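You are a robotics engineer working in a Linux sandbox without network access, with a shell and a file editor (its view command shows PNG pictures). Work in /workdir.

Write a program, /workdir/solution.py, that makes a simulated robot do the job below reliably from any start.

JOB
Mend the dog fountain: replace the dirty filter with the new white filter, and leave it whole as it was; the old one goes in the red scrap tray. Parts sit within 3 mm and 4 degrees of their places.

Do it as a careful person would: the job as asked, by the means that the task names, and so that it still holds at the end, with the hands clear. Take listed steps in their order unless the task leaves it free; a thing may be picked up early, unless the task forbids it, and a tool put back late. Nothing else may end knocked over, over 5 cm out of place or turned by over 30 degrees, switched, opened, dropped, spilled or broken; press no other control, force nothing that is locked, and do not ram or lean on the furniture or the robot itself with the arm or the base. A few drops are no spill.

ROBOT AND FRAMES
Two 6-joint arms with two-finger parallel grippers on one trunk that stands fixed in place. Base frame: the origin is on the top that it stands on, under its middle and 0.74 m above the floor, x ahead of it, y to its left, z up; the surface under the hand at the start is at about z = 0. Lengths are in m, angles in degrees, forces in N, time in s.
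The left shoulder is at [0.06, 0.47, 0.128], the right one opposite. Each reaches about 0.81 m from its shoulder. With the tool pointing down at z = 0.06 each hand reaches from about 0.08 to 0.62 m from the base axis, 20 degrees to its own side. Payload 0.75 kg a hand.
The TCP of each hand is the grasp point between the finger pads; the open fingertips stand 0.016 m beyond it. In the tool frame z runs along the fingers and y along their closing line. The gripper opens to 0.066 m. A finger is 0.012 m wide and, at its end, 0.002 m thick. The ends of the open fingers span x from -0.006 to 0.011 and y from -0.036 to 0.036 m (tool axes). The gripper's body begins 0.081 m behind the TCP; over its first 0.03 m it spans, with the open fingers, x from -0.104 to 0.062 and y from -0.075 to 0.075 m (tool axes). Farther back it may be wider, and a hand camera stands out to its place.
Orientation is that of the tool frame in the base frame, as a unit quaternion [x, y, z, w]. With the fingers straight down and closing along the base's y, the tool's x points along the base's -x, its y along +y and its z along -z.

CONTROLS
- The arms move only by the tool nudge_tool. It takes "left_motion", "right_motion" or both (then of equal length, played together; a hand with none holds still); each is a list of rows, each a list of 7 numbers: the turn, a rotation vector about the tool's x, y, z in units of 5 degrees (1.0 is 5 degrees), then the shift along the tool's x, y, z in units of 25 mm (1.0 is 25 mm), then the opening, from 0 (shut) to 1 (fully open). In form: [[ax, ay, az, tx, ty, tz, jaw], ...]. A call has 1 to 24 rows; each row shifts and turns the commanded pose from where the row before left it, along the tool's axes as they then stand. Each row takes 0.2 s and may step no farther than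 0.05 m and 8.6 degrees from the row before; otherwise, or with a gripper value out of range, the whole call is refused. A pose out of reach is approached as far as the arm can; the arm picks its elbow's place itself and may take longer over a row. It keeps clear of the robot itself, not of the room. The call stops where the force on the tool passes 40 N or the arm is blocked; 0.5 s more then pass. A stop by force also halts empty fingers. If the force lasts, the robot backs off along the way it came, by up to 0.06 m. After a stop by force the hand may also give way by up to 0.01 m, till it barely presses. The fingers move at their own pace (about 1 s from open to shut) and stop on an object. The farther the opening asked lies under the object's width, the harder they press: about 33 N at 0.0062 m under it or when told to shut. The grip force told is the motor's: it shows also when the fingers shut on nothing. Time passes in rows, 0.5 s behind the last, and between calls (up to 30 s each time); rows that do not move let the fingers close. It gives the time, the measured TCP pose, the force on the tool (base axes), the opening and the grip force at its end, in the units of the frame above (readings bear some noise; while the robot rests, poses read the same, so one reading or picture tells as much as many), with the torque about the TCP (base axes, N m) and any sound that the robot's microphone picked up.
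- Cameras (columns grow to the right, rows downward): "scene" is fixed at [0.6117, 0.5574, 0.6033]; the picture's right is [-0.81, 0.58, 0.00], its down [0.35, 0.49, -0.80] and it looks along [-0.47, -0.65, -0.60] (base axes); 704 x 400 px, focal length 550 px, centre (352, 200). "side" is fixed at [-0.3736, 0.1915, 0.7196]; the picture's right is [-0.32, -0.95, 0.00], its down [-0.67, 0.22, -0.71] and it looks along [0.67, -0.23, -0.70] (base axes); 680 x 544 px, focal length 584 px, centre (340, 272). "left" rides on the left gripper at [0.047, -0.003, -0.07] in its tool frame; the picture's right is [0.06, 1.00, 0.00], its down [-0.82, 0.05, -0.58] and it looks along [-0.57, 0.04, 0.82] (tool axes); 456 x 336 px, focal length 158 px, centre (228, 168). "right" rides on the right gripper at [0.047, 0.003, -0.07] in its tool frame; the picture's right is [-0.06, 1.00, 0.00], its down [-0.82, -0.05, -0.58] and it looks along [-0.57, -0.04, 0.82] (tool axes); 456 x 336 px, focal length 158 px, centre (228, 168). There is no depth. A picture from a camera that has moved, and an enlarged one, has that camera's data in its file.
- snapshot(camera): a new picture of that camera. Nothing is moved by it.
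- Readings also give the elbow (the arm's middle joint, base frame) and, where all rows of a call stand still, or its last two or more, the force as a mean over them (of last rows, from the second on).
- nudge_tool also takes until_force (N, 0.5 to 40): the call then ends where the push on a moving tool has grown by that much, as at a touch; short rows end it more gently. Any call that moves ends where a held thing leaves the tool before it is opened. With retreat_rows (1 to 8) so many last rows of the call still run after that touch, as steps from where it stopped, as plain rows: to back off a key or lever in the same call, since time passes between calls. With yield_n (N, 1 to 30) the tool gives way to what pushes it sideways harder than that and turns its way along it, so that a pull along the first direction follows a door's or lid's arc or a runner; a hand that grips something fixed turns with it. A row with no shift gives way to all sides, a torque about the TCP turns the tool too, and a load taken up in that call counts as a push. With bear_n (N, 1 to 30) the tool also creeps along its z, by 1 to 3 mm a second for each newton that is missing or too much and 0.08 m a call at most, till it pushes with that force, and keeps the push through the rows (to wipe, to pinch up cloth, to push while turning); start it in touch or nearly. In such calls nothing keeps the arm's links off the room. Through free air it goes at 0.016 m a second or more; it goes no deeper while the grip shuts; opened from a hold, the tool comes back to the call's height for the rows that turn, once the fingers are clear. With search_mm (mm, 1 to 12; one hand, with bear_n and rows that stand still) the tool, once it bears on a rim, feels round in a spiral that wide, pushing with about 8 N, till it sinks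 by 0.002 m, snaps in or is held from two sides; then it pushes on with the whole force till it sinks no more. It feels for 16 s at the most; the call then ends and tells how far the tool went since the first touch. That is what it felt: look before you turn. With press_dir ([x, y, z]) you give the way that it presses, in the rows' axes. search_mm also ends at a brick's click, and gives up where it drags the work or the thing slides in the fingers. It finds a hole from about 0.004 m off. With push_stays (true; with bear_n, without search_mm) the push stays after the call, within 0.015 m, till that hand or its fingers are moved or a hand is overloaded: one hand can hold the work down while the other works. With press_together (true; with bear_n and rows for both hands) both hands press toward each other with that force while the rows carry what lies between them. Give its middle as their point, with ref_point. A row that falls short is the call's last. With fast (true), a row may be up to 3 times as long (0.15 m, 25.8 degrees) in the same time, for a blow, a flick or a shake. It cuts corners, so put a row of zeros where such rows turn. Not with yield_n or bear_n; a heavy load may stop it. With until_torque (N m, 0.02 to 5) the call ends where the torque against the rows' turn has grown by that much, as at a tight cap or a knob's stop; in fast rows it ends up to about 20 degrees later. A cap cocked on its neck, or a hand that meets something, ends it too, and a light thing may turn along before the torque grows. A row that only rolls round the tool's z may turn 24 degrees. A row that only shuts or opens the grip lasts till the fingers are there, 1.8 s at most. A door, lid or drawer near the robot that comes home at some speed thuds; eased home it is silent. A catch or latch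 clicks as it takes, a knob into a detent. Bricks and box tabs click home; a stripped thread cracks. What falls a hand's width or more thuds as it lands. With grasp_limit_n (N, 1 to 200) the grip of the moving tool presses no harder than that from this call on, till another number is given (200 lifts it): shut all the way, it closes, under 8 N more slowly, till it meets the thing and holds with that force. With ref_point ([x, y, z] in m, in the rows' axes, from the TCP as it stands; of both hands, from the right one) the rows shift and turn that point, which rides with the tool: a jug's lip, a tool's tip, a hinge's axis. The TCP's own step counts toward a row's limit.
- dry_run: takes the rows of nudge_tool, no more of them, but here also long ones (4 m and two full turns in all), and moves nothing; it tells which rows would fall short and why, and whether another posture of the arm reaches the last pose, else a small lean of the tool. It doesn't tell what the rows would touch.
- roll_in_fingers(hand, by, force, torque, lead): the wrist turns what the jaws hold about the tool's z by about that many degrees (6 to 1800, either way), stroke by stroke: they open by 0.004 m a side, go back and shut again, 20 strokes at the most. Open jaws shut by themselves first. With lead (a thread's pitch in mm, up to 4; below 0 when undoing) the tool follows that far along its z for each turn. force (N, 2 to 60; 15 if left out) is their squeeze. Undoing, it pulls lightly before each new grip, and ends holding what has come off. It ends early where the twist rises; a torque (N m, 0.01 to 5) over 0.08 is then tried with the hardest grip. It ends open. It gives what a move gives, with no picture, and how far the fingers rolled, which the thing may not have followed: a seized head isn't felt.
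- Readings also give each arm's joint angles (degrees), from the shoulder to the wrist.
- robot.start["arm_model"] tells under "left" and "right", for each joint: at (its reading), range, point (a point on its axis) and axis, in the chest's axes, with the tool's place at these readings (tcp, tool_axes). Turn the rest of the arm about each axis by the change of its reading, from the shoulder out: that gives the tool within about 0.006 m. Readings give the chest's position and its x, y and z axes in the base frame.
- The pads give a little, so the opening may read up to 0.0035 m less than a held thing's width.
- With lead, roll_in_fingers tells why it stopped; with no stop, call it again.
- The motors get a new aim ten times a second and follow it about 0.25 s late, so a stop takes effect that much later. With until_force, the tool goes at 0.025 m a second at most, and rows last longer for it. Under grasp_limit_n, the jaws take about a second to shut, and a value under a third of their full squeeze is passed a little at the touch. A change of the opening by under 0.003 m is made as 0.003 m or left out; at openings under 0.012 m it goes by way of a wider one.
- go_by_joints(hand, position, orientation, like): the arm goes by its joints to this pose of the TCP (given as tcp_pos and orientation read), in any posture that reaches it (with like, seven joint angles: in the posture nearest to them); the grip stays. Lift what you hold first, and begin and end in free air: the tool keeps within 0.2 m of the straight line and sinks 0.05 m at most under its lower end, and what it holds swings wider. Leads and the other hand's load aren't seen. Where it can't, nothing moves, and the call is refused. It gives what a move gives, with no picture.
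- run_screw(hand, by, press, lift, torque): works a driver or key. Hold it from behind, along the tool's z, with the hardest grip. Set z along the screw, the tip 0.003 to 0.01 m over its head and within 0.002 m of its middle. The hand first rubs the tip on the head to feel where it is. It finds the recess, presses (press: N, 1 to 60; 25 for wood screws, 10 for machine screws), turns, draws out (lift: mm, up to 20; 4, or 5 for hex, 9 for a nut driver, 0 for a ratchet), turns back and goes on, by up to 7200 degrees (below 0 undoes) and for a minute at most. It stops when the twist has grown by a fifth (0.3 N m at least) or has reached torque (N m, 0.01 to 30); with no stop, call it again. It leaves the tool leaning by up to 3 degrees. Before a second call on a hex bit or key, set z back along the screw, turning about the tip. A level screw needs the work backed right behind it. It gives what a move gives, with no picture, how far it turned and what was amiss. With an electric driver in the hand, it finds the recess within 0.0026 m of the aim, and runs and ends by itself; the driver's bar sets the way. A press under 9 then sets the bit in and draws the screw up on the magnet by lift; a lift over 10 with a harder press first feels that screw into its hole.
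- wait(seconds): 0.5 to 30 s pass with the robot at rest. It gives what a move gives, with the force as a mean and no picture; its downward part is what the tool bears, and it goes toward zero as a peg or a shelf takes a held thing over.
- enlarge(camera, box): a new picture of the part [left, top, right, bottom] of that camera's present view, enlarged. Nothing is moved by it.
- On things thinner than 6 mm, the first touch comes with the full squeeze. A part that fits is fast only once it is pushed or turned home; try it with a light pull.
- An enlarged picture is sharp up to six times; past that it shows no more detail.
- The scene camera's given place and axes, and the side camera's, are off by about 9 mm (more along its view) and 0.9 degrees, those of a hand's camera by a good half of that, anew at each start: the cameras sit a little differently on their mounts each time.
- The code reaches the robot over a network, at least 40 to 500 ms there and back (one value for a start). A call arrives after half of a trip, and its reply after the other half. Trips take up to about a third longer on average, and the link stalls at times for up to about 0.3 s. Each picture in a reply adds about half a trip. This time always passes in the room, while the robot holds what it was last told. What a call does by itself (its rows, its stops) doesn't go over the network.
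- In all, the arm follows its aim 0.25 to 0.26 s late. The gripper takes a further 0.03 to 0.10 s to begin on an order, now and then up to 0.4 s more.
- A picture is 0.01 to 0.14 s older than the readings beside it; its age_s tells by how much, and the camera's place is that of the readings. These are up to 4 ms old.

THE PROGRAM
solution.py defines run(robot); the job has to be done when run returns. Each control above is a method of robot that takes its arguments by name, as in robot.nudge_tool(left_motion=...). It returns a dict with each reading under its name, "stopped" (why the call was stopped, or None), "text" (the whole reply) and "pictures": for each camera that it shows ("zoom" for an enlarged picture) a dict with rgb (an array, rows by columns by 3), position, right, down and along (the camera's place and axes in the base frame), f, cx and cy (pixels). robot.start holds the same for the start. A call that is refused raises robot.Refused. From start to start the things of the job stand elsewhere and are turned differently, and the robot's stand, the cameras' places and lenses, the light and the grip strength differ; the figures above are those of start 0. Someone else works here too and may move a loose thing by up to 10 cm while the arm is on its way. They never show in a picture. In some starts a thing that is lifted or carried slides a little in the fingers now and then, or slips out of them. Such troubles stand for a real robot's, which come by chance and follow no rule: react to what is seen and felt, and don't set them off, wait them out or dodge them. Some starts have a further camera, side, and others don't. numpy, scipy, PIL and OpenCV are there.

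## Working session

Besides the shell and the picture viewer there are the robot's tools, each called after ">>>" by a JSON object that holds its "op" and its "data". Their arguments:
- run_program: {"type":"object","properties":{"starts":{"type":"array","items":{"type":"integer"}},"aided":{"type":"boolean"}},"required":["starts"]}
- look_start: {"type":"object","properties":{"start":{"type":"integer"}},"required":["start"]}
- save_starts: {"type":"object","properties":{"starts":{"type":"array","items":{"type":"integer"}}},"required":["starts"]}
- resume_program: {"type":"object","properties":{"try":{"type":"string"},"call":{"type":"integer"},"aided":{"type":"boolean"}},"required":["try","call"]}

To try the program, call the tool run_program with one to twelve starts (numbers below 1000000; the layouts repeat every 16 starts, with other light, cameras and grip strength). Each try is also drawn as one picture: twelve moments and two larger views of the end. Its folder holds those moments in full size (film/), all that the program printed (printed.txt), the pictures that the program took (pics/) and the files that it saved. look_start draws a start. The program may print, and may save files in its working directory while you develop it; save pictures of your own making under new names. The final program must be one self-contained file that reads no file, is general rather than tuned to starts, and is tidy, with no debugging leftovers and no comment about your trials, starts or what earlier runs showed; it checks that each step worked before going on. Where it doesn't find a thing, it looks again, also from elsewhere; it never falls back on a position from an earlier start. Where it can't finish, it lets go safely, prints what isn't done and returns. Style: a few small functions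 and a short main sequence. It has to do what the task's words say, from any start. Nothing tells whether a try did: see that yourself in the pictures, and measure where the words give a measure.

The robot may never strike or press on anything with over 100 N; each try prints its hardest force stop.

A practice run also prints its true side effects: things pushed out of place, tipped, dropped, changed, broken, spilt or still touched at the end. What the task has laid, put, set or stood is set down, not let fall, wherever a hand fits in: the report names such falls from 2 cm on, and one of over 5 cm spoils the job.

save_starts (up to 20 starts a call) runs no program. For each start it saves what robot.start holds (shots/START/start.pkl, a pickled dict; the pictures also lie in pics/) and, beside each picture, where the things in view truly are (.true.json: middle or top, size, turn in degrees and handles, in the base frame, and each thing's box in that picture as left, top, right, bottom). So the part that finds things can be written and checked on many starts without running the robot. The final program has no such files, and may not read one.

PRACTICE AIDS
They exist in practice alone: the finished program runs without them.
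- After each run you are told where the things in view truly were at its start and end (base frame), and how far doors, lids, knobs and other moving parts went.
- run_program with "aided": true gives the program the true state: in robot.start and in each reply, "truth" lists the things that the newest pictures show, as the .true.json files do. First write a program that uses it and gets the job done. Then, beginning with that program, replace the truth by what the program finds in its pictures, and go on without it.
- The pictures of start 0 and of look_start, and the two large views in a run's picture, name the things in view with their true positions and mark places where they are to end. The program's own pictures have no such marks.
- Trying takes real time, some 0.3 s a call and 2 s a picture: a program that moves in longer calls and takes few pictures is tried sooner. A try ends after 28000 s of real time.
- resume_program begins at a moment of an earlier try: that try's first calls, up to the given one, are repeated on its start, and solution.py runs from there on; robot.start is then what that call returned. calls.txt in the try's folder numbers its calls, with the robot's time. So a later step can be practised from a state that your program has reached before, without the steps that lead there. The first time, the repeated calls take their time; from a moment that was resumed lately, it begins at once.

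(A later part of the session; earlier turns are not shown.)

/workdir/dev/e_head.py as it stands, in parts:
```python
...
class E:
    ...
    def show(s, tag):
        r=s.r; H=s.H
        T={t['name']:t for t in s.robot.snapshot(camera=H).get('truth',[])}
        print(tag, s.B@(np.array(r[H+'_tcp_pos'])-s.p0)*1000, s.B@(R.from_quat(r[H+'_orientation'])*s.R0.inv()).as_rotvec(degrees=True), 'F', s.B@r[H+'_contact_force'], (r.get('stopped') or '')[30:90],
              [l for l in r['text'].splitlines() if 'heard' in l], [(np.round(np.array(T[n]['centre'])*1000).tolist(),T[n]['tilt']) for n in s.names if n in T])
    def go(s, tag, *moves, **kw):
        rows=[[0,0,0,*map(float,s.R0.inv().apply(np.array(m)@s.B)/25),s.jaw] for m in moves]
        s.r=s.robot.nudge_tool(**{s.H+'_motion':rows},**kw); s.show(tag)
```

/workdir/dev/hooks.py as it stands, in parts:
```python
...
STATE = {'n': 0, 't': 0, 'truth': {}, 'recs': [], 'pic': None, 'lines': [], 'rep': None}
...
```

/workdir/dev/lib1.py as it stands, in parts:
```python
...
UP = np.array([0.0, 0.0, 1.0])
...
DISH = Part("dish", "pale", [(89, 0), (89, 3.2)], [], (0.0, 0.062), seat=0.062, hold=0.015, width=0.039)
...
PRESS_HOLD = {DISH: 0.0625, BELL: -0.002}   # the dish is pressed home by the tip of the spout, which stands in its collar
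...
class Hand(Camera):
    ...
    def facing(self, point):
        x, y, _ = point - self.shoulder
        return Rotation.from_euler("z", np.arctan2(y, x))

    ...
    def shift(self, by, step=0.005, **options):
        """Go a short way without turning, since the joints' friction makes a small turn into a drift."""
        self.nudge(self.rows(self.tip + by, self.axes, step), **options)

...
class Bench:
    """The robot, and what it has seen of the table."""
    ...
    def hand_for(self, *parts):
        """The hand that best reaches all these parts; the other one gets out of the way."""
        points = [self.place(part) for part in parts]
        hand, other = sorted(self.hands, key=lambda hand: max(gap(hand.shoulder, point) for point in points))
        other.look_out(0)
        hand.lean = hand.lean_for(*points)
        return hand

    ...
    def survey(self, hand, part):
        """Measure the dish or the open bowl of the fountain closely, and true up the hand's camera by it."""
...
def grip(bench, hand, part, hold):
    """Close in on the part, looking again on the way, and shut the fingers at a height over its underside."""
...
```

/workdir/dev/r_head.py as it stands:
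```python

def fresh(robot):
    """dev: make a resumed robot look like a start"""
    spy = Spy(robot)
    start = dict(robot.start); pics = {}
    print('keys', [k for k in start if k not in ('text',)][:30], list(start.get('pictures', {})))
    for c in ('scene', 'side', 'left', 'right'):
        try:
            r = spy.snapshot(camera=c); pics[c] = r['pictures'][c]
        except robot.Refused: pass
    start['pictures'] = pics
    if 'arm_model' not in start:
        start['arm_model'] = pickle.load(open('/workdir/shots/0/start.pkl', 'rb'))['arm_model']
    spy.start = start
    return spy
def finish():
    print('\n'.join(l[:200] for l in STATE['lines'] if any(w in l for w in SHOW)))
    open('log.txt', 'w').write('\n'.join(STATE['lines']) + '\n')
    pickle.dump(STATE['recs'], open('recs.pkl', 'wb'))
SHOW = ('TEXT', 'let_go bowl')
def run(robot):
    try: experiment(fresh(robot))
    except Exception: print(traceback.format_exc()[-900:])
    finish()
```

>>> {"op": "resume_program", "data": {"try": "025_start26", "call": 26, "aided": true}}

```text
start 26: the program ran to its end; ended at 34 s after 25 calls; force stops 0; side effects: fountain bell is still touched; picture: runs/027_start26/film.png
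truly, at the start (base frame, m): dog fountain bowl middle [0.184, -0.079, 0.039], turned 77.0 degrees; white filter middle [0.222, 0.131, 0.015], turned -171.0 degrees; fountain drinking dish middle [0.184, -0.079, 0.075], turned 77.0 degrees; fountain bell middle [0.184, -0.079, 0.13], turned 77.0 degrees; scrap tray top [0.014, 0.206, 0.004], turned 85.0 degrees; filter board middle [0.155, 0.19, 0.004], turned 90.0 degrees; red scrap tray middle [0.014, 0.206, 0.013], turned 85.0 degrees
truly, at the end (base frame, m): dog fountain bowl middle [0.184, -0.079, 0.039], turned 77.0 degrees; white filter middle [0.222, 0.131, 0.015], turned -171.0 degrees; fountain drinking dish middle [0.184, -0.079, 0.075], turned 77.0 degrees; fountain spout middle [0.184, -0.079, 0.095], turned 78.0 degrees; fountain bell middle [0.182, -0.083, 0.151], turned 78.0 degrees; scrap tray top [0.014, 0.206, 0.004], turned 85.0 degrees; filter board middle [0.155, 0.19, 0.004], turned 90.0 degrees; dog fountain leaflet middle [-0.164, -0.036, 0.133], turned 89.0 degrees; red scrap tray middle [0.014, 0.206, 0.013], turned 85.0 degrees
start [0. 0. 0.] [0. 0. 0.] F [ 2.9 -0.3  8. ]  [] [([184.0, -79.0, 130.0], 0)]
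up [0. 0. 0.] [0. 0. 0.] F [-0.  -0.9  1.1]  [] [([184.0, -79.0, 130.0], 0)]
up [-0.1 -0.1  0. ] [0.  0.  0.2] F [ 0.4 -0.8 -4.7]  [] [([184.0, -79.0, 130.0], 0)]
up [-0.5 -0.1  0.3] [0.  0.3 0.2] F [ 2.2  0.2 -4.4]  ['heard: pop'] [([184.0, -79.0, 131.0], 0)]
up [-0.8  0.1  3.1] [0.  0.4 0.2] F [ 2.5 -0.9 -3.7]  [] [([184.0, -79.0, 133.0], 0)]
up [-0.5  0.   4.1] [0.  0.4 0.2] F [ 3.4 -0.5 -6.3]  [] [([184.0, -79.0, 135.0], 0)]
up [-0.7 -0.   6.7] [-0.   0.6  0.2] F [ 2.8 -0.4 -6.4]  [] [([184.0, -79.0, 137.0], 1)]
up [-1.9 -0.3  9.4] [0.  1.  0.2] F [ 1.6 -0.5 -1.7]  [] [([184.0, -81.0, 140.0], 1)]
up [-3.2 -0.2 10.7] [-0.   1.3  0.2] F [-0.4 -0.8 -2.6]  [] [([183.0, -82.0, 141.0], 1)]
up [-4.9 -0.3 11.4] [-0.   1.7  0.2] F [-0.3 -0.2 -3.7]  [] [([183.0, -83.0, 142.0], 2)]
up [-4.7 -0.1 14.4] [-0.   1.7  0.2] F [-0.2 -0.6 -3.7]  [] [([183.0, -83.0, 145.0], 2)]
up [-4.1 -0.2 17.2] [0.1 1.7 0.2] F [ 0.1 -0.8 -3.6]  [] [([183.0, -83.0, 148.0], 2)]
up [-4.8 -0.2 20.2] [0.  1.8 0.2] F [-0.3 -0.7 -4.4]  [] [([182.0, -83.0, 151.0], 2)]
```

```bash
cd /workdir; awk '/> pick_up +[a-z]+ bell/,/< pick_up/' runs/023_start8/log.txt | cut -c1-200 | head -24
```

```text
[16 15s] > pick_up  right bell
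[17 18s]         . r 9 [-90.3 200.5 123.4] -> [ 223.7 -159.1  217.3] [-1.4, -4.4, -2.3] 0.066 
[18 18s]       fit#4 bell [ 216.5 -159.4  113.3] ax[0.  0.5] s0.99 moved [ 0.5  0.  -0.6] -true [ 6.5 -6.3 -3.7] tilt 0
[19 20s]         . r 3 [-2.8  9.4 41.7] -> [ 220.9 -151.5  179.1] [1.1, 0.8, 1.7] 0.066 
[20 21s]         . r 1 [4.4 0.9 4.3] -> [ 218.3 -154.   174.4] [1.1, 0.8, 1.4] 0.066 
[21 21s]       fit#5 bell [ 216.8 -159.5  113.9] ax[-0.1  0.1] s1.00 moved [ 0.3 -0.1  0.6] -true [ 6.8 -6.5 -3.1] tilt 0
[22 22s]         . r 3 [-0.3  1.2 37.5] -> [ 217.6 -156.6  137.5] [2.0, 0.0, 2.5] 0.066 
[23 22s]       fit#6 bell [ 216.5 -160.1  115.1] ax[-0.6 -0.7] s0.85 moved [-0.2 -0.6  1.2] -true [ 6.4 -7.3 -1.9] tilt 0
[24 24s]         . r 1 [-0.2 -0.4  3.4] -> [ 218.  -156.2  128.7] [3.2, 4.5, 0.7] 0.066 
[25 24s]         . r 1 [ 0.7 -0.7 -5.4] -> [ 217.8 -157.4  131.7] [2.2, 3.6, -1.3] 0.066 
[26 25s]         . r 1 [-0.6 -0.2 -2.4] -> [ 218.  -158.   133.8] [1.1, 2.5, -1.1] 0.066 
[27 27s]         . r 1 [0. 0. 0.] -> [ 217.3 -158.1  133.8] [1.3, 0.9, -0.1] 0.052 
[27 27s] TEXT heard: pop
[28 27s]       fit#7 bell [ 216.6 -160.3  115.1] ax[-1.  -0.5] s0.97 moved [ 0.1 -0.2 -0. ] -true [ 6.4 -6.4 -2.9] tilt 0
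[29 29s]         . r 3 [  0.5  -0.8 -12. ] -> [ 216.7 -159.9  142.1] [-0.5, 1.0, -4.3] 0.0519 
[29 29s] TEXT heard: snap, pop
[30 31s]         . r 5 [ -0.7  -1.1 -21.7] -> [ 216.3 -159.   164.6] [-0.4, -0.2, -3.7] 0.0519 
[30 31s] < pick_up ([ 2.5 -0.2 18.7] ax[0.1 0.2] s0.00, 0.0519, 0)
[37 43s] > pick_up  right bell
[38 43s]       fit#9 bell [ 274.7 -463.3    0. ] ax[0. 0.] s0.00 moved [0. 0. 0.] -true [ 26.7  48.7 -16. ] tilt 73
[38 43s] > sight  right bell
[40 43s]       fit#10 bell [ 252. -503.    0.] ax[0. 0.] s0.00 moved [0. 0. 0.] -true [  4.   9. -16.] tilt 73
[41 43s]       fit#11 bell [ 252. -491.   65.] ax[0. 0.] s0.00 moved [0. 0. 0.] -true [ 4. 21. 49.] tilt 73
[42 43s]       fit#12 bell [ 714. -293.   65.] ax[0. 0.] s0.00 moved [0. 0. 0.] -true [466. 219.  49.] tilt 73
```

```bash
cd /workdir/dev; cat e_head.py > ../solution.py; cat >> ../solution.py <<'E'
def run(robot):
    e=E(robot,'right'); e.show('start')
    for k in range(10): e.go('up',[0,0,2])
    for k in range(3): e.go('up',[0,0,5])
E
```

```text
(no output)
```

>>> {"op": "resume_program", "data": {"try": "023_start8", "call": 28, "aided": true}}

```text
start 8: the program ran to its end; ended at 44 s after 27 calls; force stops 0; side effects: fountain bell is still touched; picture: runs/028_start8/film.png
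truly, at the start (base frame, m): dog fountain bowl middle [0.21, -0.153, 0.039], turned -74.0 degrees; white filter middle [0.362, -0.274, 0.018], turned -80.0 degrees; fountain drinking dish middle [0.21, -0.153, 0.075], turned -74.0 degrees; fountain spout middle [0.21, -0.153, 0.095], turned -74.0 degrees; fountain bell middle [0.21, -0.153, 0.13], turned -74.0 degrees; scrap tray top [0.481, -0.212, 0.004], turned -45.0 degrees; filter board middle [0.366, -0.307, 0.004], turned -42.0 degrees; red scrap tray middle [0.481, -0.212, 0.013], turned -45.0 degrees
truly, at the end (base frame, m): dog fountain bowl middle [0.21, -0.153, 0.039], turned -74.0 degrees; white filter middle [0.362, -0.274, 0.018], turned -80.0 degrees; fountain drinking dish middle [0.209, -0.154, 0.075], turned -74.0 degrees; fountain spout middle [0.209, -0.156, 0.127], turned -74.0 degrees; fountain bell middle [0.208, -0.157, 0.163], turned -74.0 degrees; scrap tray top [0.481, -0.212, 0.004], turned -45.0 degrees; filter board middle [0.366, -0.307, 0.004], turned -42.0 degrees; red scrap tray middle [0.481, -0.212, 0.013], turned -45.0 degrees; dog fountain leaflet middle [0.48, 0.035, 0.133], turned -45.0 degrees
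start [0. 0. 0.] [0. 0. 0.] F [ 2.1  0.4 -0.8]  [] [([210.0, -154.0, 131.0], 0), ([210.0, -153.0, 95.0], 0)]
up [-0.1  0.   0.3] [0. 0. 0.] F [ 2.5  0.3 -1.1]  ['heard: snap, pop'] [([210.0, -154.0, 132.0], 0), ([210.0, -154.0, 97.0], 0)]
up [-0.7 -0.2  2. ] [0. 0. 0.] F [ 0.9  0.  -3.7]  [] [([209.0, -154.0, 132.0], 1), ([210.0, -154.0, 97.0], 1)]
up [-1.4 -0.4  3.1] [-0.1  0.2 -0. ] F [ 1.6  0.4 -4.4]  [] [([209.0, -155.0, 134.0], 1), ([209.0, -154.0, 98.0], 1)]
up [-1.2 -0.4  4.4] [-0.1  0.3 -0. ] F [ 1.3 -0.4 -4.3]  [] [([209.0, -155.0, 135.0], 1), ([209.0, -154.0, 100.0], 1)]
up [-1.4 -0.4  6.2] [-0.1  0.3 -0. ] F [ 1.3 -0.7 -4.8]  [] [([209.0, -155.0, 137.0], 1), ([209.0, -154.0, 101.0], 1)]
up [-1.5 -0.1  7.9] [-0.1  0.3 -0. ] F [ 1.9  0.4 -3.9]  [] [([209.0, -155.0, 139.0], 1), ([209.0, -154.0, 103.0], 1)]
up [-1.5 -0.1 10.4] [-0.1  0.3 -0.2] F [ 0.1 -0.8 -3. ]  [] [([209.0, -155.0, 141.0], 1), ([209.0, -155.0, 106.0], 1)]
up [-1.7 -0.2 11.9] [-0.1  0.3 -0.2] F [ 0.7 -0.2 -4.3]  [] [([209.0, -155.0, 142.0], 1), ([209.0, -155.0, 107.0], 1)]
up [-2.5 -0.2 14.8] [-0.1  0.3 -0.2] F [-0.3  1.  -4.3]  [] [([209.0, -156.0, 145.0], 2), ([209.0, -155.0, 110.0], 2)]
up [-2.5 -0.3 16.7] [-0.1  0.3 -0.2] F [ 0.1  0.5 -3.7]  [] [([208.0, -156.0, 147.0], 1), ([209.0, -155.0, 112.0], 2)]
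up [-2.8  0.  21.4] [-0.1  0.5 -0.3] F [ 0.3  0.  -4.1]  [] [([208.0, -157.0, 152.0], 1), ([209.0, -156.0, 116.0], 1)]
up [-3.3 -0.2 26.1] [-0.1  0.5 -0.3] F [ 0.3  0.  -3.5]  [] [([208.0, -157.0, 157.0], 1), ([209.0, -156.0, 122.0], 1)]
up [-3.  -0.1 32.1] [-0.2  0.5 -0.3] F [-0.6 -0.1 -3.4]  [] [([208.0, -157.0, 163.0], 1), ([209.0, -156.0, 127.0], 1)]
```

```bash
cd /workdir/dev; cat e_head.py > ../solution.py; cat >> ../solution.py <<'E'
def run(robot):
    e=E(robot,'right'); 
    print(robot.start['text'][:900])
    def look():
        for c in ('scene','side'):
            T={t['name']:t for t in robot.snapshot(camera=c).get('truth',[])}
            print('   ',[(n,T[n]['centre'],T[n]['tilt'],T[n]['foot_top_z']) for n in ('fountain bell','fountain spout','fountain drinking dish') if n in T])
    look()
    for k in range(4):
        r=robot.wait(seconds=0.5); print([l for l in r['text'].splitlines() if 'heard' in l]); look()
    for k in range(6): e.go('up',[0,0,4])
E
```

```text
(no output)
```

>>> {"op": "resume_program", "data": {"try": "025_start26", "call": 27, "aided": true}}

```text
start 26: the program ran to its end; ended at 36 s after 26 calls; force stops 0; side effects: fountain bell is still touched; picture: runs/029_start26/film.png
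truly, at the start (base frame, m): dog fountain bowl middle [0.184, -0.079, 0.039], turned 77.0 degrees; white filter middle [0.222, 0.131, 0.015], turned -171.0 degrees; fountain drinking dish middle [0.184, -0.079, 0.075], turned 77.0 degrees; fountain bell middle [0.184, -0.079, 0.13], turned 77.0 degrees; scrap tray top [0.014, 0.206, 0.004], turned 85.0 degrees; filter board middle [0.155, 0.19, 0.004], turned 90.0 degrees; red scrap tray middle [0.014, 0.206, 0.013], turned 85.0 degrees
truly, at the end (base frame, m): dog fountain bowl middle [0.184, -0.079, 0.039], turned 78.0 degrees; white filter middle [0.222, 0.131, 0.015], turned -171.0 degrees; fountain drinking dish middle [0.184, -0.079, 0.075], turned 78.0 degrees; fountain spout middle [0.184, -0.079, 0.094], turned 78.0 degrees; fountain bell middle [0.183, -0.082, 0.153], turned 82.0 degrees; scrap tray top [0.014, 0.206, 0.004], turned 85.0 degrees; filter board middle [0.155, 0.19, 0.004], turned 90.0 degrees; dog fountain leaflet middle [-0.164, -0.036, 0.133], turned 89.0 degrees; red scrap tray middle [0.014, 0.206, 0.013], turned 85.0 degrees
dish', [0.184, -0.079, 0.075], 0, [0.062, 0.088])]
    [('fountain bell', [0.183, -0.082, 0.132], 1, [0.119, 0.145]), ('fountain drinking dish', [0.184, -0.079, 0.075], 0, [0.062, 0.088])]
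[]
    [('fountain bell', [0.182, -0.082, 0.132], 1, [0.119, 0.146]), ('fountain spout', [0.183, -0.08, 0.094], 4, [0.06, 0.129]), ('fountain drinking dish', [0.184, -0.079, 0.075], 0, [0.062, 0.088])]
    [('fountain bell', [0.182, -0.082, 0.132], 1, [0.119, 0.146]), ('fountain spout', [0.183, -0.08, 0.094], 4, [0.06, 0.129]), ('fountain drinking dish', [0.184, -0.079, 0.075], 0, [0.062, 0.088])]
[]
    [('fountain bell', [0.182, -0.082, 0.133], 1, [0.119, 0.146]), ('fountain spout', [0.183, -0.081, 0.094], 4, [0.06, 0.129]), ('fountain drinking dish', [0.184, -0.079, 0.075], 0, [0.062, 0.088])]
    [('fountain bell', [0.182, -0.082, 0.133], 1, [0.119, 0.146]), ('fountain spout', [0.183, -0.081, 0.094], 4, [0.06, 0.129]), ('fountain drinking dish', [0.184, -0.079, 0.075], 0, [0.062, 0.088])]
[]
    [('fountain bell', [0.182, -0.082, 0.133], 1, [0.12, 0.146]), ('fountain spout', [0.183, -0.081, 0.094], 4, [0.06, 0.129]), ('fountain drinking dish', [0.184, -0.079, 0.075], 0, [0.062, 0.088])]
    [('fountain bell', [0.182, -0.082, 0.133], 1, [0.12, 0.146]), ('fountain spout', [0.183, -0.081, 0.094], 4, [0.06, 0.129]), ('fountain drinking dish', [0.184, -0.079, 0.075], 0, [0.062, 0.088])]
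['heard: snap']
    [('fountain bell', [0.184, -0.079, 0.133], 0, [0.12, 0.146]), ('fountain spout', [0.184, -0.079, 0.094], 0, [0.061, 0.128]), ('fountain drinking dish', [0.184, -0.079, 0.075], 0, [0.062, 0.088])]
    [('fountain bell', [0.184, -0.079, 0.133], 0, [0.12, 0.146]), ('fountain spout', [0.184, -0.079, 0.094], 0, [0.061, 0.128]), ('fountain drinking dish', [0.184, -0.079, 0.075], 0, [0.062, 0.088])]
up [ 1.1 -0.3  2.9] [ 0.  -0.2 -0. ] F [ 1.7 -0.4 -5.9]  [] [([184.0, -79.0, 135.0], 0), ([184.0, -79.0, 94.0], 0)]
up [ 0.9 -0.5  5.3] [0. 0. 0.] F [ 4.9 -1.5 -6.1]  [] [([184.0, -79.0, 137.0], 0), ([184.0, -79.0, 94.0], 0)]
up [-1.4 -0.3  8.5] [ 0.   0.8 -0.1] F [-0.4 -0.3 -4. ]  [] [([183.0, -82.0, 140.0], 1), ([184.0, -79.0, 94.0], 0)]
up [-1.1 -0.5 12.7] [ 0.   1.  -0.1] F [-0.3  0.  -2.7]  [] [([183.0, -81.0, 145.0], 1), ([184.0, -79.0, 94.0], 0)]
up [-1.3 -0.4 16.8] [ 0.   1.  -0.1] F [ 0.4 -0.6 -3.3]  [] [([183.0, -82.0, 149.0], 1), ([184.0, -79.0, 94.0], 0)]
up [-1.6 -0.6 20.6] [ 0.   1.  -0.1] F [-0.3 -1.1 -3.8]  [] [([183.0, -82.0, 152.0], 1), ([184.0, -79.0, 94.0], 0)]
```

```bash
cd /workdir/dev; cat e_head.py > ../solution.py; cat >> ../solution.py <<'E'
def run(robot):
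    e=E(robot,'right',names=('fountain spout','fountain drinking dish','dog fountain bowl')); e.show('start')
    e.go('up',[0,0,4],[0,0,4])
    for k in range(3): e.go('out',[4,0,0])
    e.go('back',*[[-4,0,0]]*3)
    for k in range(3): e.go('in',[-4,0,0])
    e.go('back',*[[4,0,0]]*3)
    def turn(tag,v):
        e.r=robot.nudge_tool(right_motion=[[*v,0,0,0,0]]); e.show(tag)
    for k in range(3): turn('tilt x',[0.6,0,0])
    turn('back',[-1.7,0,0])
    for k in range(3): turn('tilt y',[0,0.6,0])
    turn('back',[0,-1.7,0])
E
```

```text
(no output)
```

>>> {"op": "resume_program", "data": {"try": "025_start26", "call": 49, "aided": true}}

```text
start 26: the program ran to its end; ended at 67 s after 35 calls; force stops 0; side effects: fountain dish is still touched; picture: runs/030_start26/film.png
truly, at the start (base frame, m): dog fountain bowl middle [0.184, -0.079, 0.039], turned 77.0 degrees; white filter middle [0.222, 0.131, 0.015], turned -171.0 degrees; fountain drinking dish middle [0.184, -0.079, 0.075], turned 77.0 degrees; fountain bell middle [0.184, -0.079, 0.13], turned 77.0 degrees; scrap tray top [0.014, 0.206, 0.004], turned 85.0 degrees; filter board middle [0.155, 0.19, 0.004], turned 90.0 degrees; red scrap tray middle [0.014, 0.206, 0.013], turned 85.0 degrees
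truly, at the end (base frame, m): dog fountain bowl middle [0.184, -0.083, 0.039], turned 76.0 degrees; white filter middle [0.222, 0.131, 0.015], turned -171.0 degrees; fountain drinking dish middle [0.184, -0.082, 0.075], turned 70.0 degrees; fountain spout middle [0.185, -0.083, 0.094], turned 76.0 degrees; fountain bell middle [0.266, -0.264, 0.013], turned 54.0 degrees; scrap tray top [0.014, 0.206, 0.004], turned 85.0 degrees; filter board middle [0.155, 0.19, 0.004], turned 90.0 degrees; dog fountain leaflet middle [-0.164, -0.036, 0.133], turned 89.0 degrees; red scrap tray middle [0.014, 0.206, 0.013], turned 85.0 degrees
.0, 75.0], 0), ([184.0, -79.0, 39.0], 0)]
up [-2.1  0.1  0.9] [-0.   0.7 -0. ] F [-2.1 -0.3 -9.7]  [] [([184.0, -80.0, 94.0], 0), ([183.0, -81.0, 76.0], 0), ([183.0, -80.0, 39.0], 0)]
out [-2.3  0.1  1. ] [ 0.1  1.2 -0. ] F [ -9.1  -0.8 -10.1]  [] [([184.0, -80.0, 94.0], 0), ([183.0, -81.0, 76.0], 0), ([183.0, -81.0, 39.0], 0)]
out [0.8 0.1 1. ] [ 0.   1.6 -0. ] F [-10.7  -0.3  -9.8]  [] [([184.0, -79.0, 94.0], 0), ([184.0, -78.0, 76.0], 0), ([184.0, -79.0, 39.0], 0)]
out [ 5.2 -0.   1.2] [ 0.   1.6 -0. ] F [-11.9  -0.8 -10.7]  [] [([185.0, -75.0, 94.0], 0), ([185.0, -74.0, 76.0], 0), ([185.0, -75.0, 39.0], 0)]
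back [4.3 0.2 1.3] [-0.   0.6 -0. ] F [12.1  0.  -4.1]  [] [([185.0, -75.0, 94.0], 0), ([185.0, -75.0, 76.0], 0), ([185.0, -75.0, 39.0], 0)]
in [2.  0.3 1.3] [ 0.   0.3 -0. ] F [13.6  0.1 -6. ]  [] [([185.0, -76.0, 94.0], 0), ([184.0, -77.0, 76.0], 0), ([185.0, -76.0, 39.0], 0)]
in [-3.  -0.2  1.8] [ 0.   0.3 -0. ] F [13.5 -0.4 -5.8]  [] [([184.0, -79.0, 94.0], 0), ([183.0, -80.0, 76.0], 0), ([184.0, -80.0, 39.0], 0)]
in [-6.2 -0.5  1.7] [ 0.  -0.2  0. ] F [14.  -1.7 -4.5]  [] [([183.0, -82.0, 94.0], 0), ([183.0, -83.0, 76.0], 0), ([183.0, -83.0, 39.0], 0)]
back [-6.9 -0.5  2.2] [ 0.1  1.2 -0.1] F [-12.1  -1.1 -10.2]  [] [([183.0, -84.0, 95.0], 0), ([182.0, -84.0, 76.0], 1), ([183.0, -84.0, 39.0], 0)]
tilt x [-5.5 -0.5  3.2] [-2.5  1.   0.5] F [-8.7 -0.8 -8.8]  [] [([184.0, -83.0, 95.0], 1), ([183.0, -83.0, 77.0], 1), ([184.0, -84.0, 40.0], 0)]
tilt x [-5.3 -0.2  3.9] [-5.2  0.9 -0. ] F [ -9.6  -1.7 -10. ]  [] [([184.0, -83.0, 95.0], 0), ([184.0, -83.0, 76.0], 1), ([184.0, -83.0, 39.0], 0)]
tilt x [-4.5  0.   4.8] [-8.3  0.9  0.1] F [-7.1 -1.5 -5.1]  [] [([185.0, -83.0, 94.0], 0), ([184.0, -83.0, 76.0], 1), ([184.0, -83.0, 39.0], 0)]
back [-3.6 -1.2  5.3] [-1.5  0.9  0.4] F [-6.2 -0.5  0. ]  [] [([185.0, -83.0, 94.0], 0), ([184.0, -82.0, 75.0], 0), ([184.0, -83.0, 39.0], 0)]
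tilt y [-3.2 -1.4  6.3] [-1.   3.3  0.1] F [-9.2 -1.9 -8.7]  [] [([185.0, -83.0, 94.0], 0), ([184.0, -82.0, 76.0], 1), ([184.0, -83.0, 39.0], 0)]
tilt y [-2.6 -1.6  6.2] [-0.7  6.  -0.1] F [-9.4 -1.9 -9.7]  [] [([185.0, -83.0, 94.0], 0), ([184.0, -82.0, 76.0], 1), ([184.0, -83.0, 39.0], 0)]
tilt y [-1.7 -1.7  6.3] [-0.7  9.1 -0.3] F [-10.3  -2.   -9.4]  [] [([185.0, -83.0, 94.0], 0), ([184.0, -82.0, 76.0], 1), ([184.0, -83.0, 39.0], 0)]
back [-3.  -1.6  6.1] [-0.7  2.5 -0. ] F [-3.  -1.7  2. ]  [] [([185.0, -83.0, 94.0], 0), ([184.0, -82.0, 75.0], 0), ([184.0, -83.0, 39.0], 0)]
```

```bash
cd /workdir/dev; cat > x1.py <<'E'
SHOW=('TEXT',)
def experiment(robot):
    bench = Bench(robot)
    hand = bench.hand_for(DISH)
    dish = bench.survey(hand, DISH)
    pose = grip(bench, hand, DISH, PRESS_HOLD[DISH]-0.004)
    def show(tag):
        robot.snapshot(camera='scene')
        t=STATE['truth']
        print(tag, hand.force, hand.tip * 1000, hand.opening, [l for l in hand.reading['text'].splitlines() if 'heard' in l], [(np.array(t[n]['centre'])*1000,t[n]['tilt']) for n in ('fountain spout','dog fountain bowl')])
    show('grip')
    out = hand.facing(hand.tip).apply([1,0,0]); side=np.cross(UP,out)
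    hand.shift(0.008*UP); show('up')
    for d in (out, side):
        for s in (1,1,1,-3,-1,-1,-1,3):
            hand.shift(0.003*s*d); show(s)
E
cat lib1.py hooks.py r_head.py x1.py | sed "s/^    print('keys'.*//" > ../solution.py
```

```text
(no output)
```

>>> {"op": "resume_program", "data": {"try": "025_start26", "call": 36, "aided": true}}

```text
start 26: the program ran to its end; ended at 67 s after 55 calls; force stops 0; side effects: fountain spout is still touched; picture: runs/031_start26/film.png
truly, at the start (base frame, m): dog fountain bowl middle [0.184, -0.079, 0.039], turned 77.0 degrees; white filter middle [0.222, 0.131, 0.015], turned -171.0 degrees; fountain drinking dish middle [0.184, -0.079, 0.075], turned 77.0 degrees; fountain bell middle [0.184, -0.079, 0.13], turned 77.0 degrees; scrap tray top [0.014, 0.206, 0.004], turned 85.0 degrees; filter board middle [0.155, 0.19, 0.004], turned 90.0 degrees; red scrap tray middle [0.014, 0.206, 0.013], turned 85.0 degrees
truly, at the end (base frame, m): dog fountain bowl middle [0.184, -0.081, 0.039], turned 79.0 degrees; white filter middle [0.222, 0.131, 0.015], turned -171.0 degrees; fountain drinking dish middle [0.184, -0.081, 0.075], turned 79.0 degrees; fountain spout middle [0.184, -0.081, 0.094], turned 81.0 degrees; fountain bell middle [0.265, -0.264, 0.013], turned 57.0 degrees; scrap tray top [0.014, 0.206, 0.004], turned 85.0 degrees; filter board middle [0.155, 0.19, 0.004], turned 90.0 degrees; dog fountain leaflet middle [-0.164, -0.036, 0.133], turned 89.0 degrees; red scrap tray middle [0.014, 0.206, 0.013], turned 85.0 degrees
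grip [-0.9 -5.8  0. ] [184.1 -81.3 118.8] 0.0122 [] [(array([184., -79.,  94.]), 0), (array([184., -79.,  39.]), 0)]
up [ -0.5  -3.9 -10.5] [184.1 -81.5 118.9] 0.0122 [] [(array([184., -79.,  94.]), 0), (array([184., -79.,  39.]), 0)]
1 [-1.3 -7.4 -7.8] [184.2 -81.5 118.9] 0.0122 [] [(array([184., -79.,  94.]), 0), (array([184., -79.,  39.]), 0)]
1 [ -3.3 -11.2  -6.9] [184.  -81.5 119.3] 0.0122 [] [(array([184., -79.,  94.]), 0), (array([184., -79.,  39.]), 0)]
1 [ -2.5 -13.4  -7. ] [185.8 -79.9 119.3] 0.0122 [] [(array([186., -77.,  94.]), 0), (array([186., -78.,  39.]), 0)]
-3 [4.1 6.1 0. ] [186.3 -79.4 119.2] 0.0122 [] [(array([186., -77.,  94.]), 0), (array([186., -77.,  39.]), 0)]
-1 [ 4.1 10.7 -2. ] [186.3 -79.4 119.2] 0.0122 [] [(array([186., -77.,  94.]), 0), (array([186., -77.,  39.]), 0)]
-1 [ 6.4 14.3 -2.5] [186.2 -79.9 119.4] 0.0122 [] [(array([186., -77.,  95.]), 0), (array([186., -77.,  39.]), 0)]
-1 [ 5.3 15.  -2. ] [185.1 -82.4 119.8] 0.0122 [] [(array([185., -79.,  95.]), 1), (array([185., -79.,  40.]), 1)]
3 [-0.8 -6.9 -7.1] [184.3 -83.9 119.4] 0.0122 [] [(array([184., -81.,  94.]), 0), (array([184., -81.,  39.]), 0)]
1 [-1.3 -8.  -7.3] [184.3 -83.9 119.4] 0.0122 [] [(array([184., -81.,  94.]), 0), (array([184., -81.,  39.]), 0)]
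1 [ 1.7 -8.5 -7.5] [184.3 -84.  119.5] 0.0122 [] [(array([184., -81.,  94.]), 0), (array([184., -81.,  39.]), 0)]
1 [ 1.8 -7.9 -7.4] [184.2 -84.  119.5] 0.0122 [] [(array([184., -81.,  94.]), 0), (array([184., -81.,  39.]), 0)]
-3 [-1.6 -7.3 -9.7] [184.2 -83.9 119.4] 0.0122 [] [(array([184., -81.,  94.]), 0), (array([184., -81.,  39.]), 0)]
-1 [-2.3 -6.7 -8.8] [184.3 -83.9 119.4] 0.0122 [] [(array([184., -81.,  94.]), 0), (array([184., -81.,  39.]), 0)]
-1 [-2.2 -6.8 -7.9] [184.4 -83.9 119.4] 0.0122 [] [(array([185., -81.,  94.]), 0), (array([184., -81.,  39.]), 0)]
-1 [-3.3 -6.7 -9.5] [184.3 -84.  119.4] 0.0122 [] [(array([185., -81.,  94.]), 0), (array([184., -81.,  39.]), 0)]
3 [-0.5 -7.2 -8. ] [184.2 -83.9 119.5] 0.0122 [] [(array([184., -81.,  94.]), 0), (array([184., -81.,  39.]), 0)]
```

```bash
cd /workdir; cat $(ls -d runs/* | tail -1)/printed.txt | cut -c1-200
```

```text
grip [-0.9 -5.8  0. ] [184.1 -81.3 118.8] 0.0122 [] [(array([184., -79.,  94.]), 0), (array([184., -79.,  39.]), 0)]
up [ -0.5  -3.9 -10.5] [184.1 -81.5 118.9] 0.0122 [] [(array([184., -79.,  94.]), 0), (array([184., -79.,  39.]), 0)]
1 [-1.3 -7.4 -7.8] [184.2 -81.5 118.9] 0.0122 [] [(array([184., -79.,  94.]), 0), (array([184., -79.,  39.]), 0)]
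1 [ -3.3 -11.2  -6.9] [184.  -81.5 119.3] 0.0122 [] [(array([184., -79.,  94.]), 0), (array([184., -79.,  39.]), 0)]
1 [ -2.5 -13.4  -7. ] [185.8 -79.9 119.3] 0.0122 [] [(array([186., -77.,  94.]), 0), (array([186., -78.,  39.]), 0)]
-3 [4.1 6.1 0. ] [186.3 -79.4 119.2] 0.0122 [] [(array([186., -77.,  94.]), 0), (array([186., -77.,  39.]), 0)]
-1 [ 4.1 10.7 -2. ] [186.3 -79.4 119.2] 0.0122 [] [(array([186., -77.,  94.]), 0), (array([186., -77.,  39.]), 0)]
-1 [ 6.4 14.3 -2.5] [186.2 -79.9 119.4] 0.0122 [] [(array([186., -77.,  95.]), 0), (array([186., -77.,  39.]), 0)]
-1 [ 5.3 15.  -2. ] [185.1 -82.4 119.8] 0.0122 [] [(array([185., -79.,  95.]), 1), (array([185., -79.,  40.]), 1)]
3 [-0.8 -6.9 -7.1] [184.3 -83.9 119.4] 0.0122 [] [(array([184., -81.,  94.]), 0), (array([184., -81.,  39.]), 0)]
1 [-1.3 -8.  -7.3] [184.3 -83.9 119.4] 0.0122 [] [(array([184., -81.,  94.]), 0), (array([184., -81.,  39.]), 0)]
1 [ 1.7 -8.5 -7.5] [184.3 -84.  119.5] 0.0122 [] [(array([184., -81.,  94.]), 0), (array([184., -81.,  39.]), 0)]
1 [ 1.8 -7.9 -7.4] [184.2 -84.  119.5] 0.0122 [] [(array([184., -81.,  94.]), 0), (array([184., -81.,  39.]), 0)]
-3 [-1.6 -7.3 -9.7] [184.2 -83.9 119.4] 0.0122 [] [(array([184., -81.,  94.]), 0), (array([184., -81.,  39.]), 0)]
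-1 [-2.3 -6.7 -8.8] [184.3 -83.9 119.4] 0.0122 [] [(array([184., -81.,  94.]), 0), (array([184., -81.,  39.]), 0)]
-1 [-2.2 -6.8 -7.9] [184.4 -83.9 119.4] 0.0122 [] [(array([185., -81.,  94.]), 0), (array([184., -81.,  39.]), 0)]
-1 [-3.3 -6.7 -9.5] [184.3 -84.  119.4] 0.0122 [] [(array([185., -81.,  94.]), 0), (array([184., -81.,  39.]), 0)]
3 [-0.5 -7.2 -8. ] [184.2 -83.9 119.5] 0.0122 [] [(array([184., -81.,  94.]), 0), (array([184., -81.,  39.]), 0)]
```

```bash
cd /workdir/dev; cat e_head.py > ../solution.py; cat >> ../solution.py <<'E'
def run(robot):
    e=E(robot,'right',names=('fountain spout','fountain drinking dish','dog fountain bowl')); e.show('start')
    for h,kw in ((30,{}),(45,{}),(60,dict(fast=True))):
        e.go('tug',[0,0,h],[0,0,-h],**kw)
        if 'pop' in e.r['text']: break
    e.go('up',[0,0,5],[0,0,5],[0,0,5],[0,0,5])
E
```

```text
(no output)
```

>>> {"op": "resume_program", "data": {"try": "025_start26", "call": 49, "aided": true}}

```text
start 26: the program ran to its end; ended at 56 s after 9 calls; force stops 0; side effects: fountain dish is still touched; picture: runs/032_start26/film.png
truly, at the start (base frame, m): dog fountain bowl middle [0.184, -0.079, 0.039], turned 77.0 degrees; white filter middle [0.222, 0.131, 0.015], turned -171.0 degrees; fountain drinking dish middle [0.184, -0.079, 0.075], turned 77.0 degrees; fountain bell middle [0.184, -0.079, 0.13], turned 77.0 degrees; scrap tray top [0.014, 0.206, 0.004], turned 85.0 degrees; filter board middle [0.155, 0.19, 0.004], turned 90.0 degrees; red scrap tray middle [0.014, 0.206, 0.013], turned 85.0 degrees
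truly, at the end (base frame, m): dog fountain bowl middle [0.183, -0.081, 0.039], turned 73.0 degrees; white filter middle [0.222, 0.131, 0.015], turned -171.0 degrees; fountain drinking dish middle [0.182, -0.081, 0.076], turned 70.0 degrees; fountain spout middle [0.183, -0.08, 0.095], turned 73.0 degrees; fountain bell middle [0.266, -0.264, 0.013], turned 54.0 degrees; scrap tray top [0.014, 0.206, 0.004], turned 85.0 degrees; filter board middle [0.155, 0.19, 0.004], turned 90.0 degrees; red scrap tray middle [0.014, 0.206, 0.013], turned 85.0 degrees; dog fountain leaflet middle [-0.164, -0.036, 0.133], turned 89.0 degrees
start [0. 0. 0.] [0. 0. 0.] F [-2.5 -0.3 -0.3]  [] [([184.0, -79.0, 94.0], 0), ([183.0, -79.0, 75.0], 0), ([184.0, -79.0, 39.0], 0)]
tug [-2.8  0.1  3. ] [-0.   1.1 -0. ] F [-5.2 -0.5  6.5]  [] [([182.0, -83.0, 94.0], 0), ([182.0, -82.0, 75.0], 0), ([182.0, -83.0, 39.0], 0)]
tug [3.  0.1 3.8] [ 0.  -0.2  0. ] F [ 0.8 -0.1  3.5]  [] [([184.0, -77.0, 94.0], 0), ([184.0, -76.0, 75.0], 0), ([184.0, -78.0, 39.0], 0)]
tug [6.4 0.  4.3] [-0.  -0.4  0. ] F [ 4.5 -0.7  0.6]  [] [([186.0, -74.0, 94.0], 0), ([185.0, -72.0, 76.0], 0), ([185.0, -74.0, 39.0], 0)]
up [-2.1 -0.1  4.7] [ 0.  2. -0.] F [  0.8   0.2 -17.9]  [] [([183.0, -80.0, 95.0], 0), ([182.0, -81.0, 76.0], 0), ([183.0, -81.0, 39.0], 0)]
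```

```bash
cd /workdir/dev; cat e_head.py > ../solution.py; cat >> ../solution.py <<'E'
def run(robot):
    e=E(robot,'right',names=('fountain bell','fountain spout')); 
    snap=robot.snapshot
    class P: 
        def snapshot(s,camera): return snap(camera='scene')
        def nudge_tool(s,**k): return robot.nudge_tool(**k)
    e.robot=P()
    e.show('start')
    e.go('up',[0,0,3])
    for k in range(8):
        e.go('in',[-1.5,0,0])
E
```

```text
(no output)
```

>>> {"op": "resume_program", "data": {"try": "025_start26", "call": 26, "aided": true}}

```text
start 26: the program ran to its end; ended at 32 s after 19 calls; force stops 0; side effects: fountain bell is still touched; picture: runs/033_start26/film.png
truly, at the start (base frame, m): dog fountain bowl middle [0.184, -0.079, 0.039], turned 77.0 degrees; white filter middle [0.222, 0.131, 0.015], turned -171.0 degrees; fountain drinking dish middle [0.184, -0.079, 0.075], turned 77.0 degrees; fountain bell middle [0.184, -0.079, 0.13], turned 77.0 degrees; scrap tray top [0.014, 0.206, 0.004], turned 85.0 degrees; filter board middle [0.155, 0.19, 0.004], turned 90.0 degrees; red scrap tray middle [0.014, 0.206, 0.013], turned 85.0 degrees
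truly, at the end (base frame, m): dog fountain bowl middle [0.188, -0.086, 0.039], turned 73.0 degrees; white filter middle [0.222, 0.131, 0.015], turned -171.0 degrees; fountain drinking dish middle [0.188, -0.086, 0.075], turned 73.0 degrees; fountain bell middle [0.187, -0.086, 0.13], turned 77.0 degrees; scrap tray top [0.014, 0.206, 0.004], turned 85.0 degrees; filter board middle [0.155, 0.19, 0.004], turned 90.0 degrees; dog fountain leaflet middle [-0.164, -0.036, 0.133], turned 89.0 degrees; red scrap tray middle [0.014, 0.206, 0.013], turned 85.0 degrees
start [0. 0. 0.] [0. 0. 0.] F [ 1.7 -0.7  6.6]  [] [([184.0, -79.0, 130.0], 0)]
up [0. 0. 0.] [0. 0. 0.] F [ 0.4 -1.1 -0.1]  [] [([184.0, -79.0, 130.0], 0)]
in [0. 0. 0.] [ 0.  -0.   0.1] F [ 4.  -0.7  2.8]  [] [([184.0, -79.0, 130.0], 0)]
in [-0.2 -0.1  0. ] [-0.  -0.4  0. ] F [10.3 -0.1  5. ]  [] [([184.0, -79.0, 130.0], 0)]
in [-0.2 -0.1  0. ] [-0.1 -0.5  0. ] F [13.1 -0.3  4.1]  [] [([184.0, -79.0, 130.0], 0)]
in [-0.3 -0.1  0. ] [-0.1 -0.7  0. ] F [13.7 -0.5  3.2]  [] [([184.0, -79.0, 130.0], 0)]
in [-0.4 -0.   0.1] [-0.1 -0.9  0. ] F [15.5 -1.5  3.8]  [] [([184.0, -79.0, 130.0], 0)]
in [-3.  -2.8  0.2] [-0.3 -0.9 -0.5] F [14.3 -2.5  2.2]  [] [([186.0, -82.0, 130.0], 0)]
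in [-4.4 -3.9  0.3] [-0.4 -0.9 -0.5] F [15.4 -2.8  4. ]  [] [([186.0, -84.0, 130.0], 0)]
in [-6.2 -5.5  0.1] [-0.4 -0.9 -0.7] F [13.6 -3.1  2.7]  [] [([187.0, -86.0, 130.0], 0)]
```

```bash
cd /workdir/dev; cat > x2.sh <<'E'
cd /workdir/dev; cat e_head.py > ../solution.py; cat >> ../solution.py <<EE
def run(robot):
    e=E(robot,'right',names=('fountain bell','fountain spout')); 
    e.go('up',*[[0,0,$1]]*$2)
    e.go('up',*[[0,0,5]]*4)
    robot.wait(seconds=3); e.go('end',[0,0,0])
EE
E
bash x2.sh 4 3
```

```text
(no output)
```

>>> {"op": "resume_program", "data": {"try": "025_start26", "call": 26, "aided": true}}

```text
start 26: the program ran to its end; ended at 32 s after 7 calls; force stops 0; side effects: fountain bell is still touched; picture: runs/034_start26/film.png
truly, at the start (base frame, m): dog fountain bowl middle [0.184, -0.079, 0.039], turned 77.0 degrees; white filter middle [0.222, 0.131, 0.015], turned -171.0 degrees; fountain drinking dish middle [0.184, -0.079, 0.075], turned 77.0 degrees; fountain bell middle [0.184, -0.079, 0.13], turned 77.0 degrees; scrap tray top [0.014, 0.206, 0.004], turned 85.0 degrees; filter board middle [0.155, 0.19, 0.004], turned 90.0 degrees; red scrap tray middle [0.014, 0.206, 0.013], turned 85.0 degrees
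truly, at the end (base frame, m): dog fountain bowl middle [0.183, -0.08, 0.039], turned 78.0 degrees; white filter middle [0.222, 0.131, 0.015], turned -171.0 degrees; fountain drinking dish middle [0.183, -0.08, 0.075], turned 78.0 degrees; fountain spout middle [0.183, -0.08, 0.094], turned 78.0 degrees; fountain bell middle [0.183, -0.081, 0.15], turned 80.0 degrees; scrap tray top [0.014, 0.206, 0.004], turned 85.0 degrees; filter board middle [0.155, 0.19, 0.004], turned 90.0 degrees; dog fountain leaflet middle [-0.164, -0.036, 0.133], turned 89.0 degrees; red scrap tray middle [0.014, 0.206, 0.013], turned 85.0 degrees
up [-4.2  0.1  0.6] [0.1 1.2 0.1] F [ 0.4 -0.5 -1.8]  ['heard: pop, pop'] [([182.0, -83.0, 131.0], 1)]
up [-4.1 -0.2 18.4] [-0.1  1.8  0.1] F [-0.4 -0.3 -2.9]  ['heard: snap'] [([183.0, -82.0, 149.0], 1)]
end [-3.6  0.  19.9] [0.  1.6 0.1] F [-0.4 -0.8 -3.2]  [] [([183.0, -81.0, 150.0], 1)]
```

```bash
cd /workdir/dev; bash x2.sh 1.5 10
```

```text
(no output)
```

>>> {"op": "resume_program", "data": {"try": "025_start26", "call": 26, "aided": true}}

```text
start 26: the program ran to its end; ended at 33 s after 7 calls; force stops 0; side effects: fountain bell is still touched; picture: runs/035_start26/film.png
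truly, at the start (base frame, m): dog fountain bowl middle [0.184, -0.079, 0.039], turned 77.0 degrees; white filter middle [0.222, 0.131, 0.015], turned -171.0 degrees; fountain drinking dish middle [0.184, -0.079, 0.075], turned 77.0 degrees; fountain bell middle [0.184, -0.079, 0.13], turned 77.0 degrees; scrap tray top [0.014, 0.206, 0.004], turned 85.0 degrees; filter board middle [0.155, 0.19, 0.004], turned 90.0 degrees; red scrap tray middle [0.014, 0.206, 0.013], turned 85.0 degrees
truly, at the end (base frame, m): dog fountain bowl middle [0.184, -0.079, 0.039], turned 78.0 degrees; white filter middle [0.222, 0.131, 0.015], turned -171.0 degrees; fountain drinking dish middle [0.184, -0.079, 0.075], turned 78.0 degrees; fountain spout middle [0.184, -0.079, 0.094], turned 78.0 degrees; fountain bell middle [0.184, -0.08, 0.153], turned 82.0 degrees; scrap tray top [0.014, 0.206, 0.004], turned 85.0 degrees; filter board middle [0.155, 0.19, 0.004], turned 90.0 degrees; dog fountain leaflet middle [-0.164, -0.036, 0.133], turned 89.0 degrees; red scrap tray middle [0.014, 0.206, 0.013], turned 85.0 degrees
up [-3.1 -0.6  3.4] [0.  1.  0.1] F [ 5.3  0.  -5.1]  ['heard: pop'] [([184.0, -79.0, 134.0], 0)]
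up [-3.7 -0.2 21.2] [-0.1  1.8  0.1] F [ 0.4 -0.4 -3.2]  [] [([184.0, -80.0, 152.0], 1)]
end [-3.1 -0.2 22.8] [0.  1.6 0.1] F [ 0.1 -0.9 -3.2]  [] [([184.0, -80.0, 153.0], 1)]
```

```bash
cd /workdir/dev; bash x2.sh 2.5 6
```

```text
(no output)
```

>>> {"op": "resume_program", "data": {"try": "025_start26", "call": 26, "aided": true}}

```text
start 26: the program ran to its end; ended at 32 s after 7 calls; force stops 0; side effects: fountain bell is still touched; picture: runs/036_start26/film.png
truly, at the start (base frame, m): dog fountain bowl middle [0.184, -0.079, 0.039], turned 77.0 degrees; white filter middle [0.222, 0.131, 0.015], turned -171.0 degrees; fountain drinking dish middle [0.184, -0.079, 0.075], turned 77.0 degrees; fountain bell middle [0.184, -0.079, 0.13], turned 77.0 degrees; scrap tray top [0.014, 0.206, 0.004], turned 85.0 degrees; filter board middle [0.155, 0.19, 0.004], turned 90.0 degrees; red scrap tray middle [0.014, 0.206, 0.013], turned 85.0 degrees
truly, at the end (base frame, m): dog fountain bowl middle [0.184, -0.079, 0.039], turned 78.0 degrees; white filter middle [0.222, 0.131, 0.015], turned -171.0 degrees; fountain drinking dish middle [0.184, -0.079, 0.075], turned 78.0 degrees; fountain spout middle [0.184, -0.078, 0.094], turned 78.0 degrees; fountain bell middle [0.184, -0.08, 0.154], turned 82.0 degrees; scrap tray top [0.014, 0.206, 0.004], turned 85.0 degrees; filter board middle [0.155, 0.19, 0.004], turned 90.0 degrees; dog fountain leaflet middle [-0.164, -0.036, 0.133], turned 89.0 degrees; red scrap tray middle [0.014, 0.206, 0.013], turned 85.0 degrees
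up [-4.6  0.1  2.7] [0.2 1.4 0.1] F [-1.  -0.7 -3.4]  ['heard: pop, pop'] [([182.0, -83.0, 133.0], 1)]
up [-3.5 -0.2 21.6] [ 0.1  1.9 -0. ] F [-0.4 -0.2 -2.9]  ['heard: snap'] [([184.0, -80.0, 152.0], 1)]
end [-3.  -0.  23.2] [ 0.1  1.7 -0. ] F [ 0.3 -0.9 -3. ]  [] [([184.0, -80.0, 154.0], 1)]
```

```bash
cd /workdir/dev; cat e_head.py > ../solution.py; cat >> ../solution.py <<'E'
def run(robot):
    e=E(robot,'right',names=('fountain bell','fountain spout')); 
    e.go('close+up',[0,0,0],*[[0,0,1.2]]*14)
    e.go('up',*[[0,0,5]]*4)
    robot.wait(seconds=3); e.go('end',[0,0,0])
E
```

```text
(no output)
```

>>> {"op": "resume_program", "data": {"try": "023_start8", "call": 26, "aided": true}}

```text
start 8: the program ran to its end; ended at 37 s after 7 calls; force stops 0; side effects: fountain bell is still touched; picture: runs/037_start8/film.png
truly, at the start (base frame, m): dog fountain bowl middle [0.21, -0.153, 0.039], turned -74.0 degrees; white filter middle [0.362, -0.274, 0.018], turned -80.0 degrees; fountain drinking dish middle [0.21, -0.153, 0.075], turned -74.0 degrees; fountain spout middle [0.21, -0.153, 0.095], turned -74.0 degrees; fountain bell middle [0.21, -0.153, 0.13], turned -74.0 degrees; scrap tray top [0.481, -0.212, 0.004], turned -45.0 degrees; filter board middle [0.366, -0.307, 0.004], turned -42.0 degrees; red scrap tray middle [0.481, -0.212, 0.013], turned -45.0 degrees
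truly, at the end (base frame, m): dog fountain bowl middle [0.21, -0.153, 0.039], turned -74.0 degrees; white filter middle [0.362, -0.274, 0.018], turned -80.0 degrees; fountain drinking dish middle [0.21, -0.153, 0.075], turned -74.0 degrees; fountain spout middle [0.21, -0.153, 0.095], turned -74.0 degrees; fountain bell middle [0.209, -0.154, 0.166], turned -74.0 degrees; scrap tray top [0.481, -0.212, 0.004], turned -45.0 degrees; filter board middle [0.366, -0.307, 0.004], turned -42.0 degrees; red scrap tray middle [0.481, -0.212, 0.013], turned -45.0 degrees; dog fountain leaflet middle [0.48, 0.035, 0.133], turned -45.0 degrees
close+up [-2.4  1.2 13.5] [ 0.1  0.7 -0.5] F [-0.1  0.8 -3.8]  ['heard: pop'] [([208.0, -156.0, 144.0], 1), ([210.0, -153.0, 95.0], 0)]
up [-1.4  1.4 33.3] [-0.   0.7 -0.5] F [ 0.2  0.7 -3.5]  [] [([209.0, -155.0, 164.0], 1), ([210.0, -153.0, 95.0], 0)]
end [-0.9  1.4 34.8] [ 0.1  0.4 -0.5] F [-0.  -0.4 -2. ]  [] [([209.0, -154.0, 166.0], 1), ([210.0, -153.0, 95.0], 0)]
```

```bash
cd /workdir/dev; sed -i 's/e.go(.up.,\*\[\[0,0,\$1\]\]\*\$2)/e.go("up",*[[$3,0,$1]]*$2)/' x2.sh; bash x2.sh 4 3 1.0; tail -5 ../solution.py
```

```text
def run(robot):
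    e=E(robot,'right',names=('fountain bell','fountain spout')); 
    e.go("up",*[[1.0,0,4]]*3)
    e.go('up',*[[0,0,5]]*4)
    robot.wait(seconds=3); e.go('end',[0,0,0])
```

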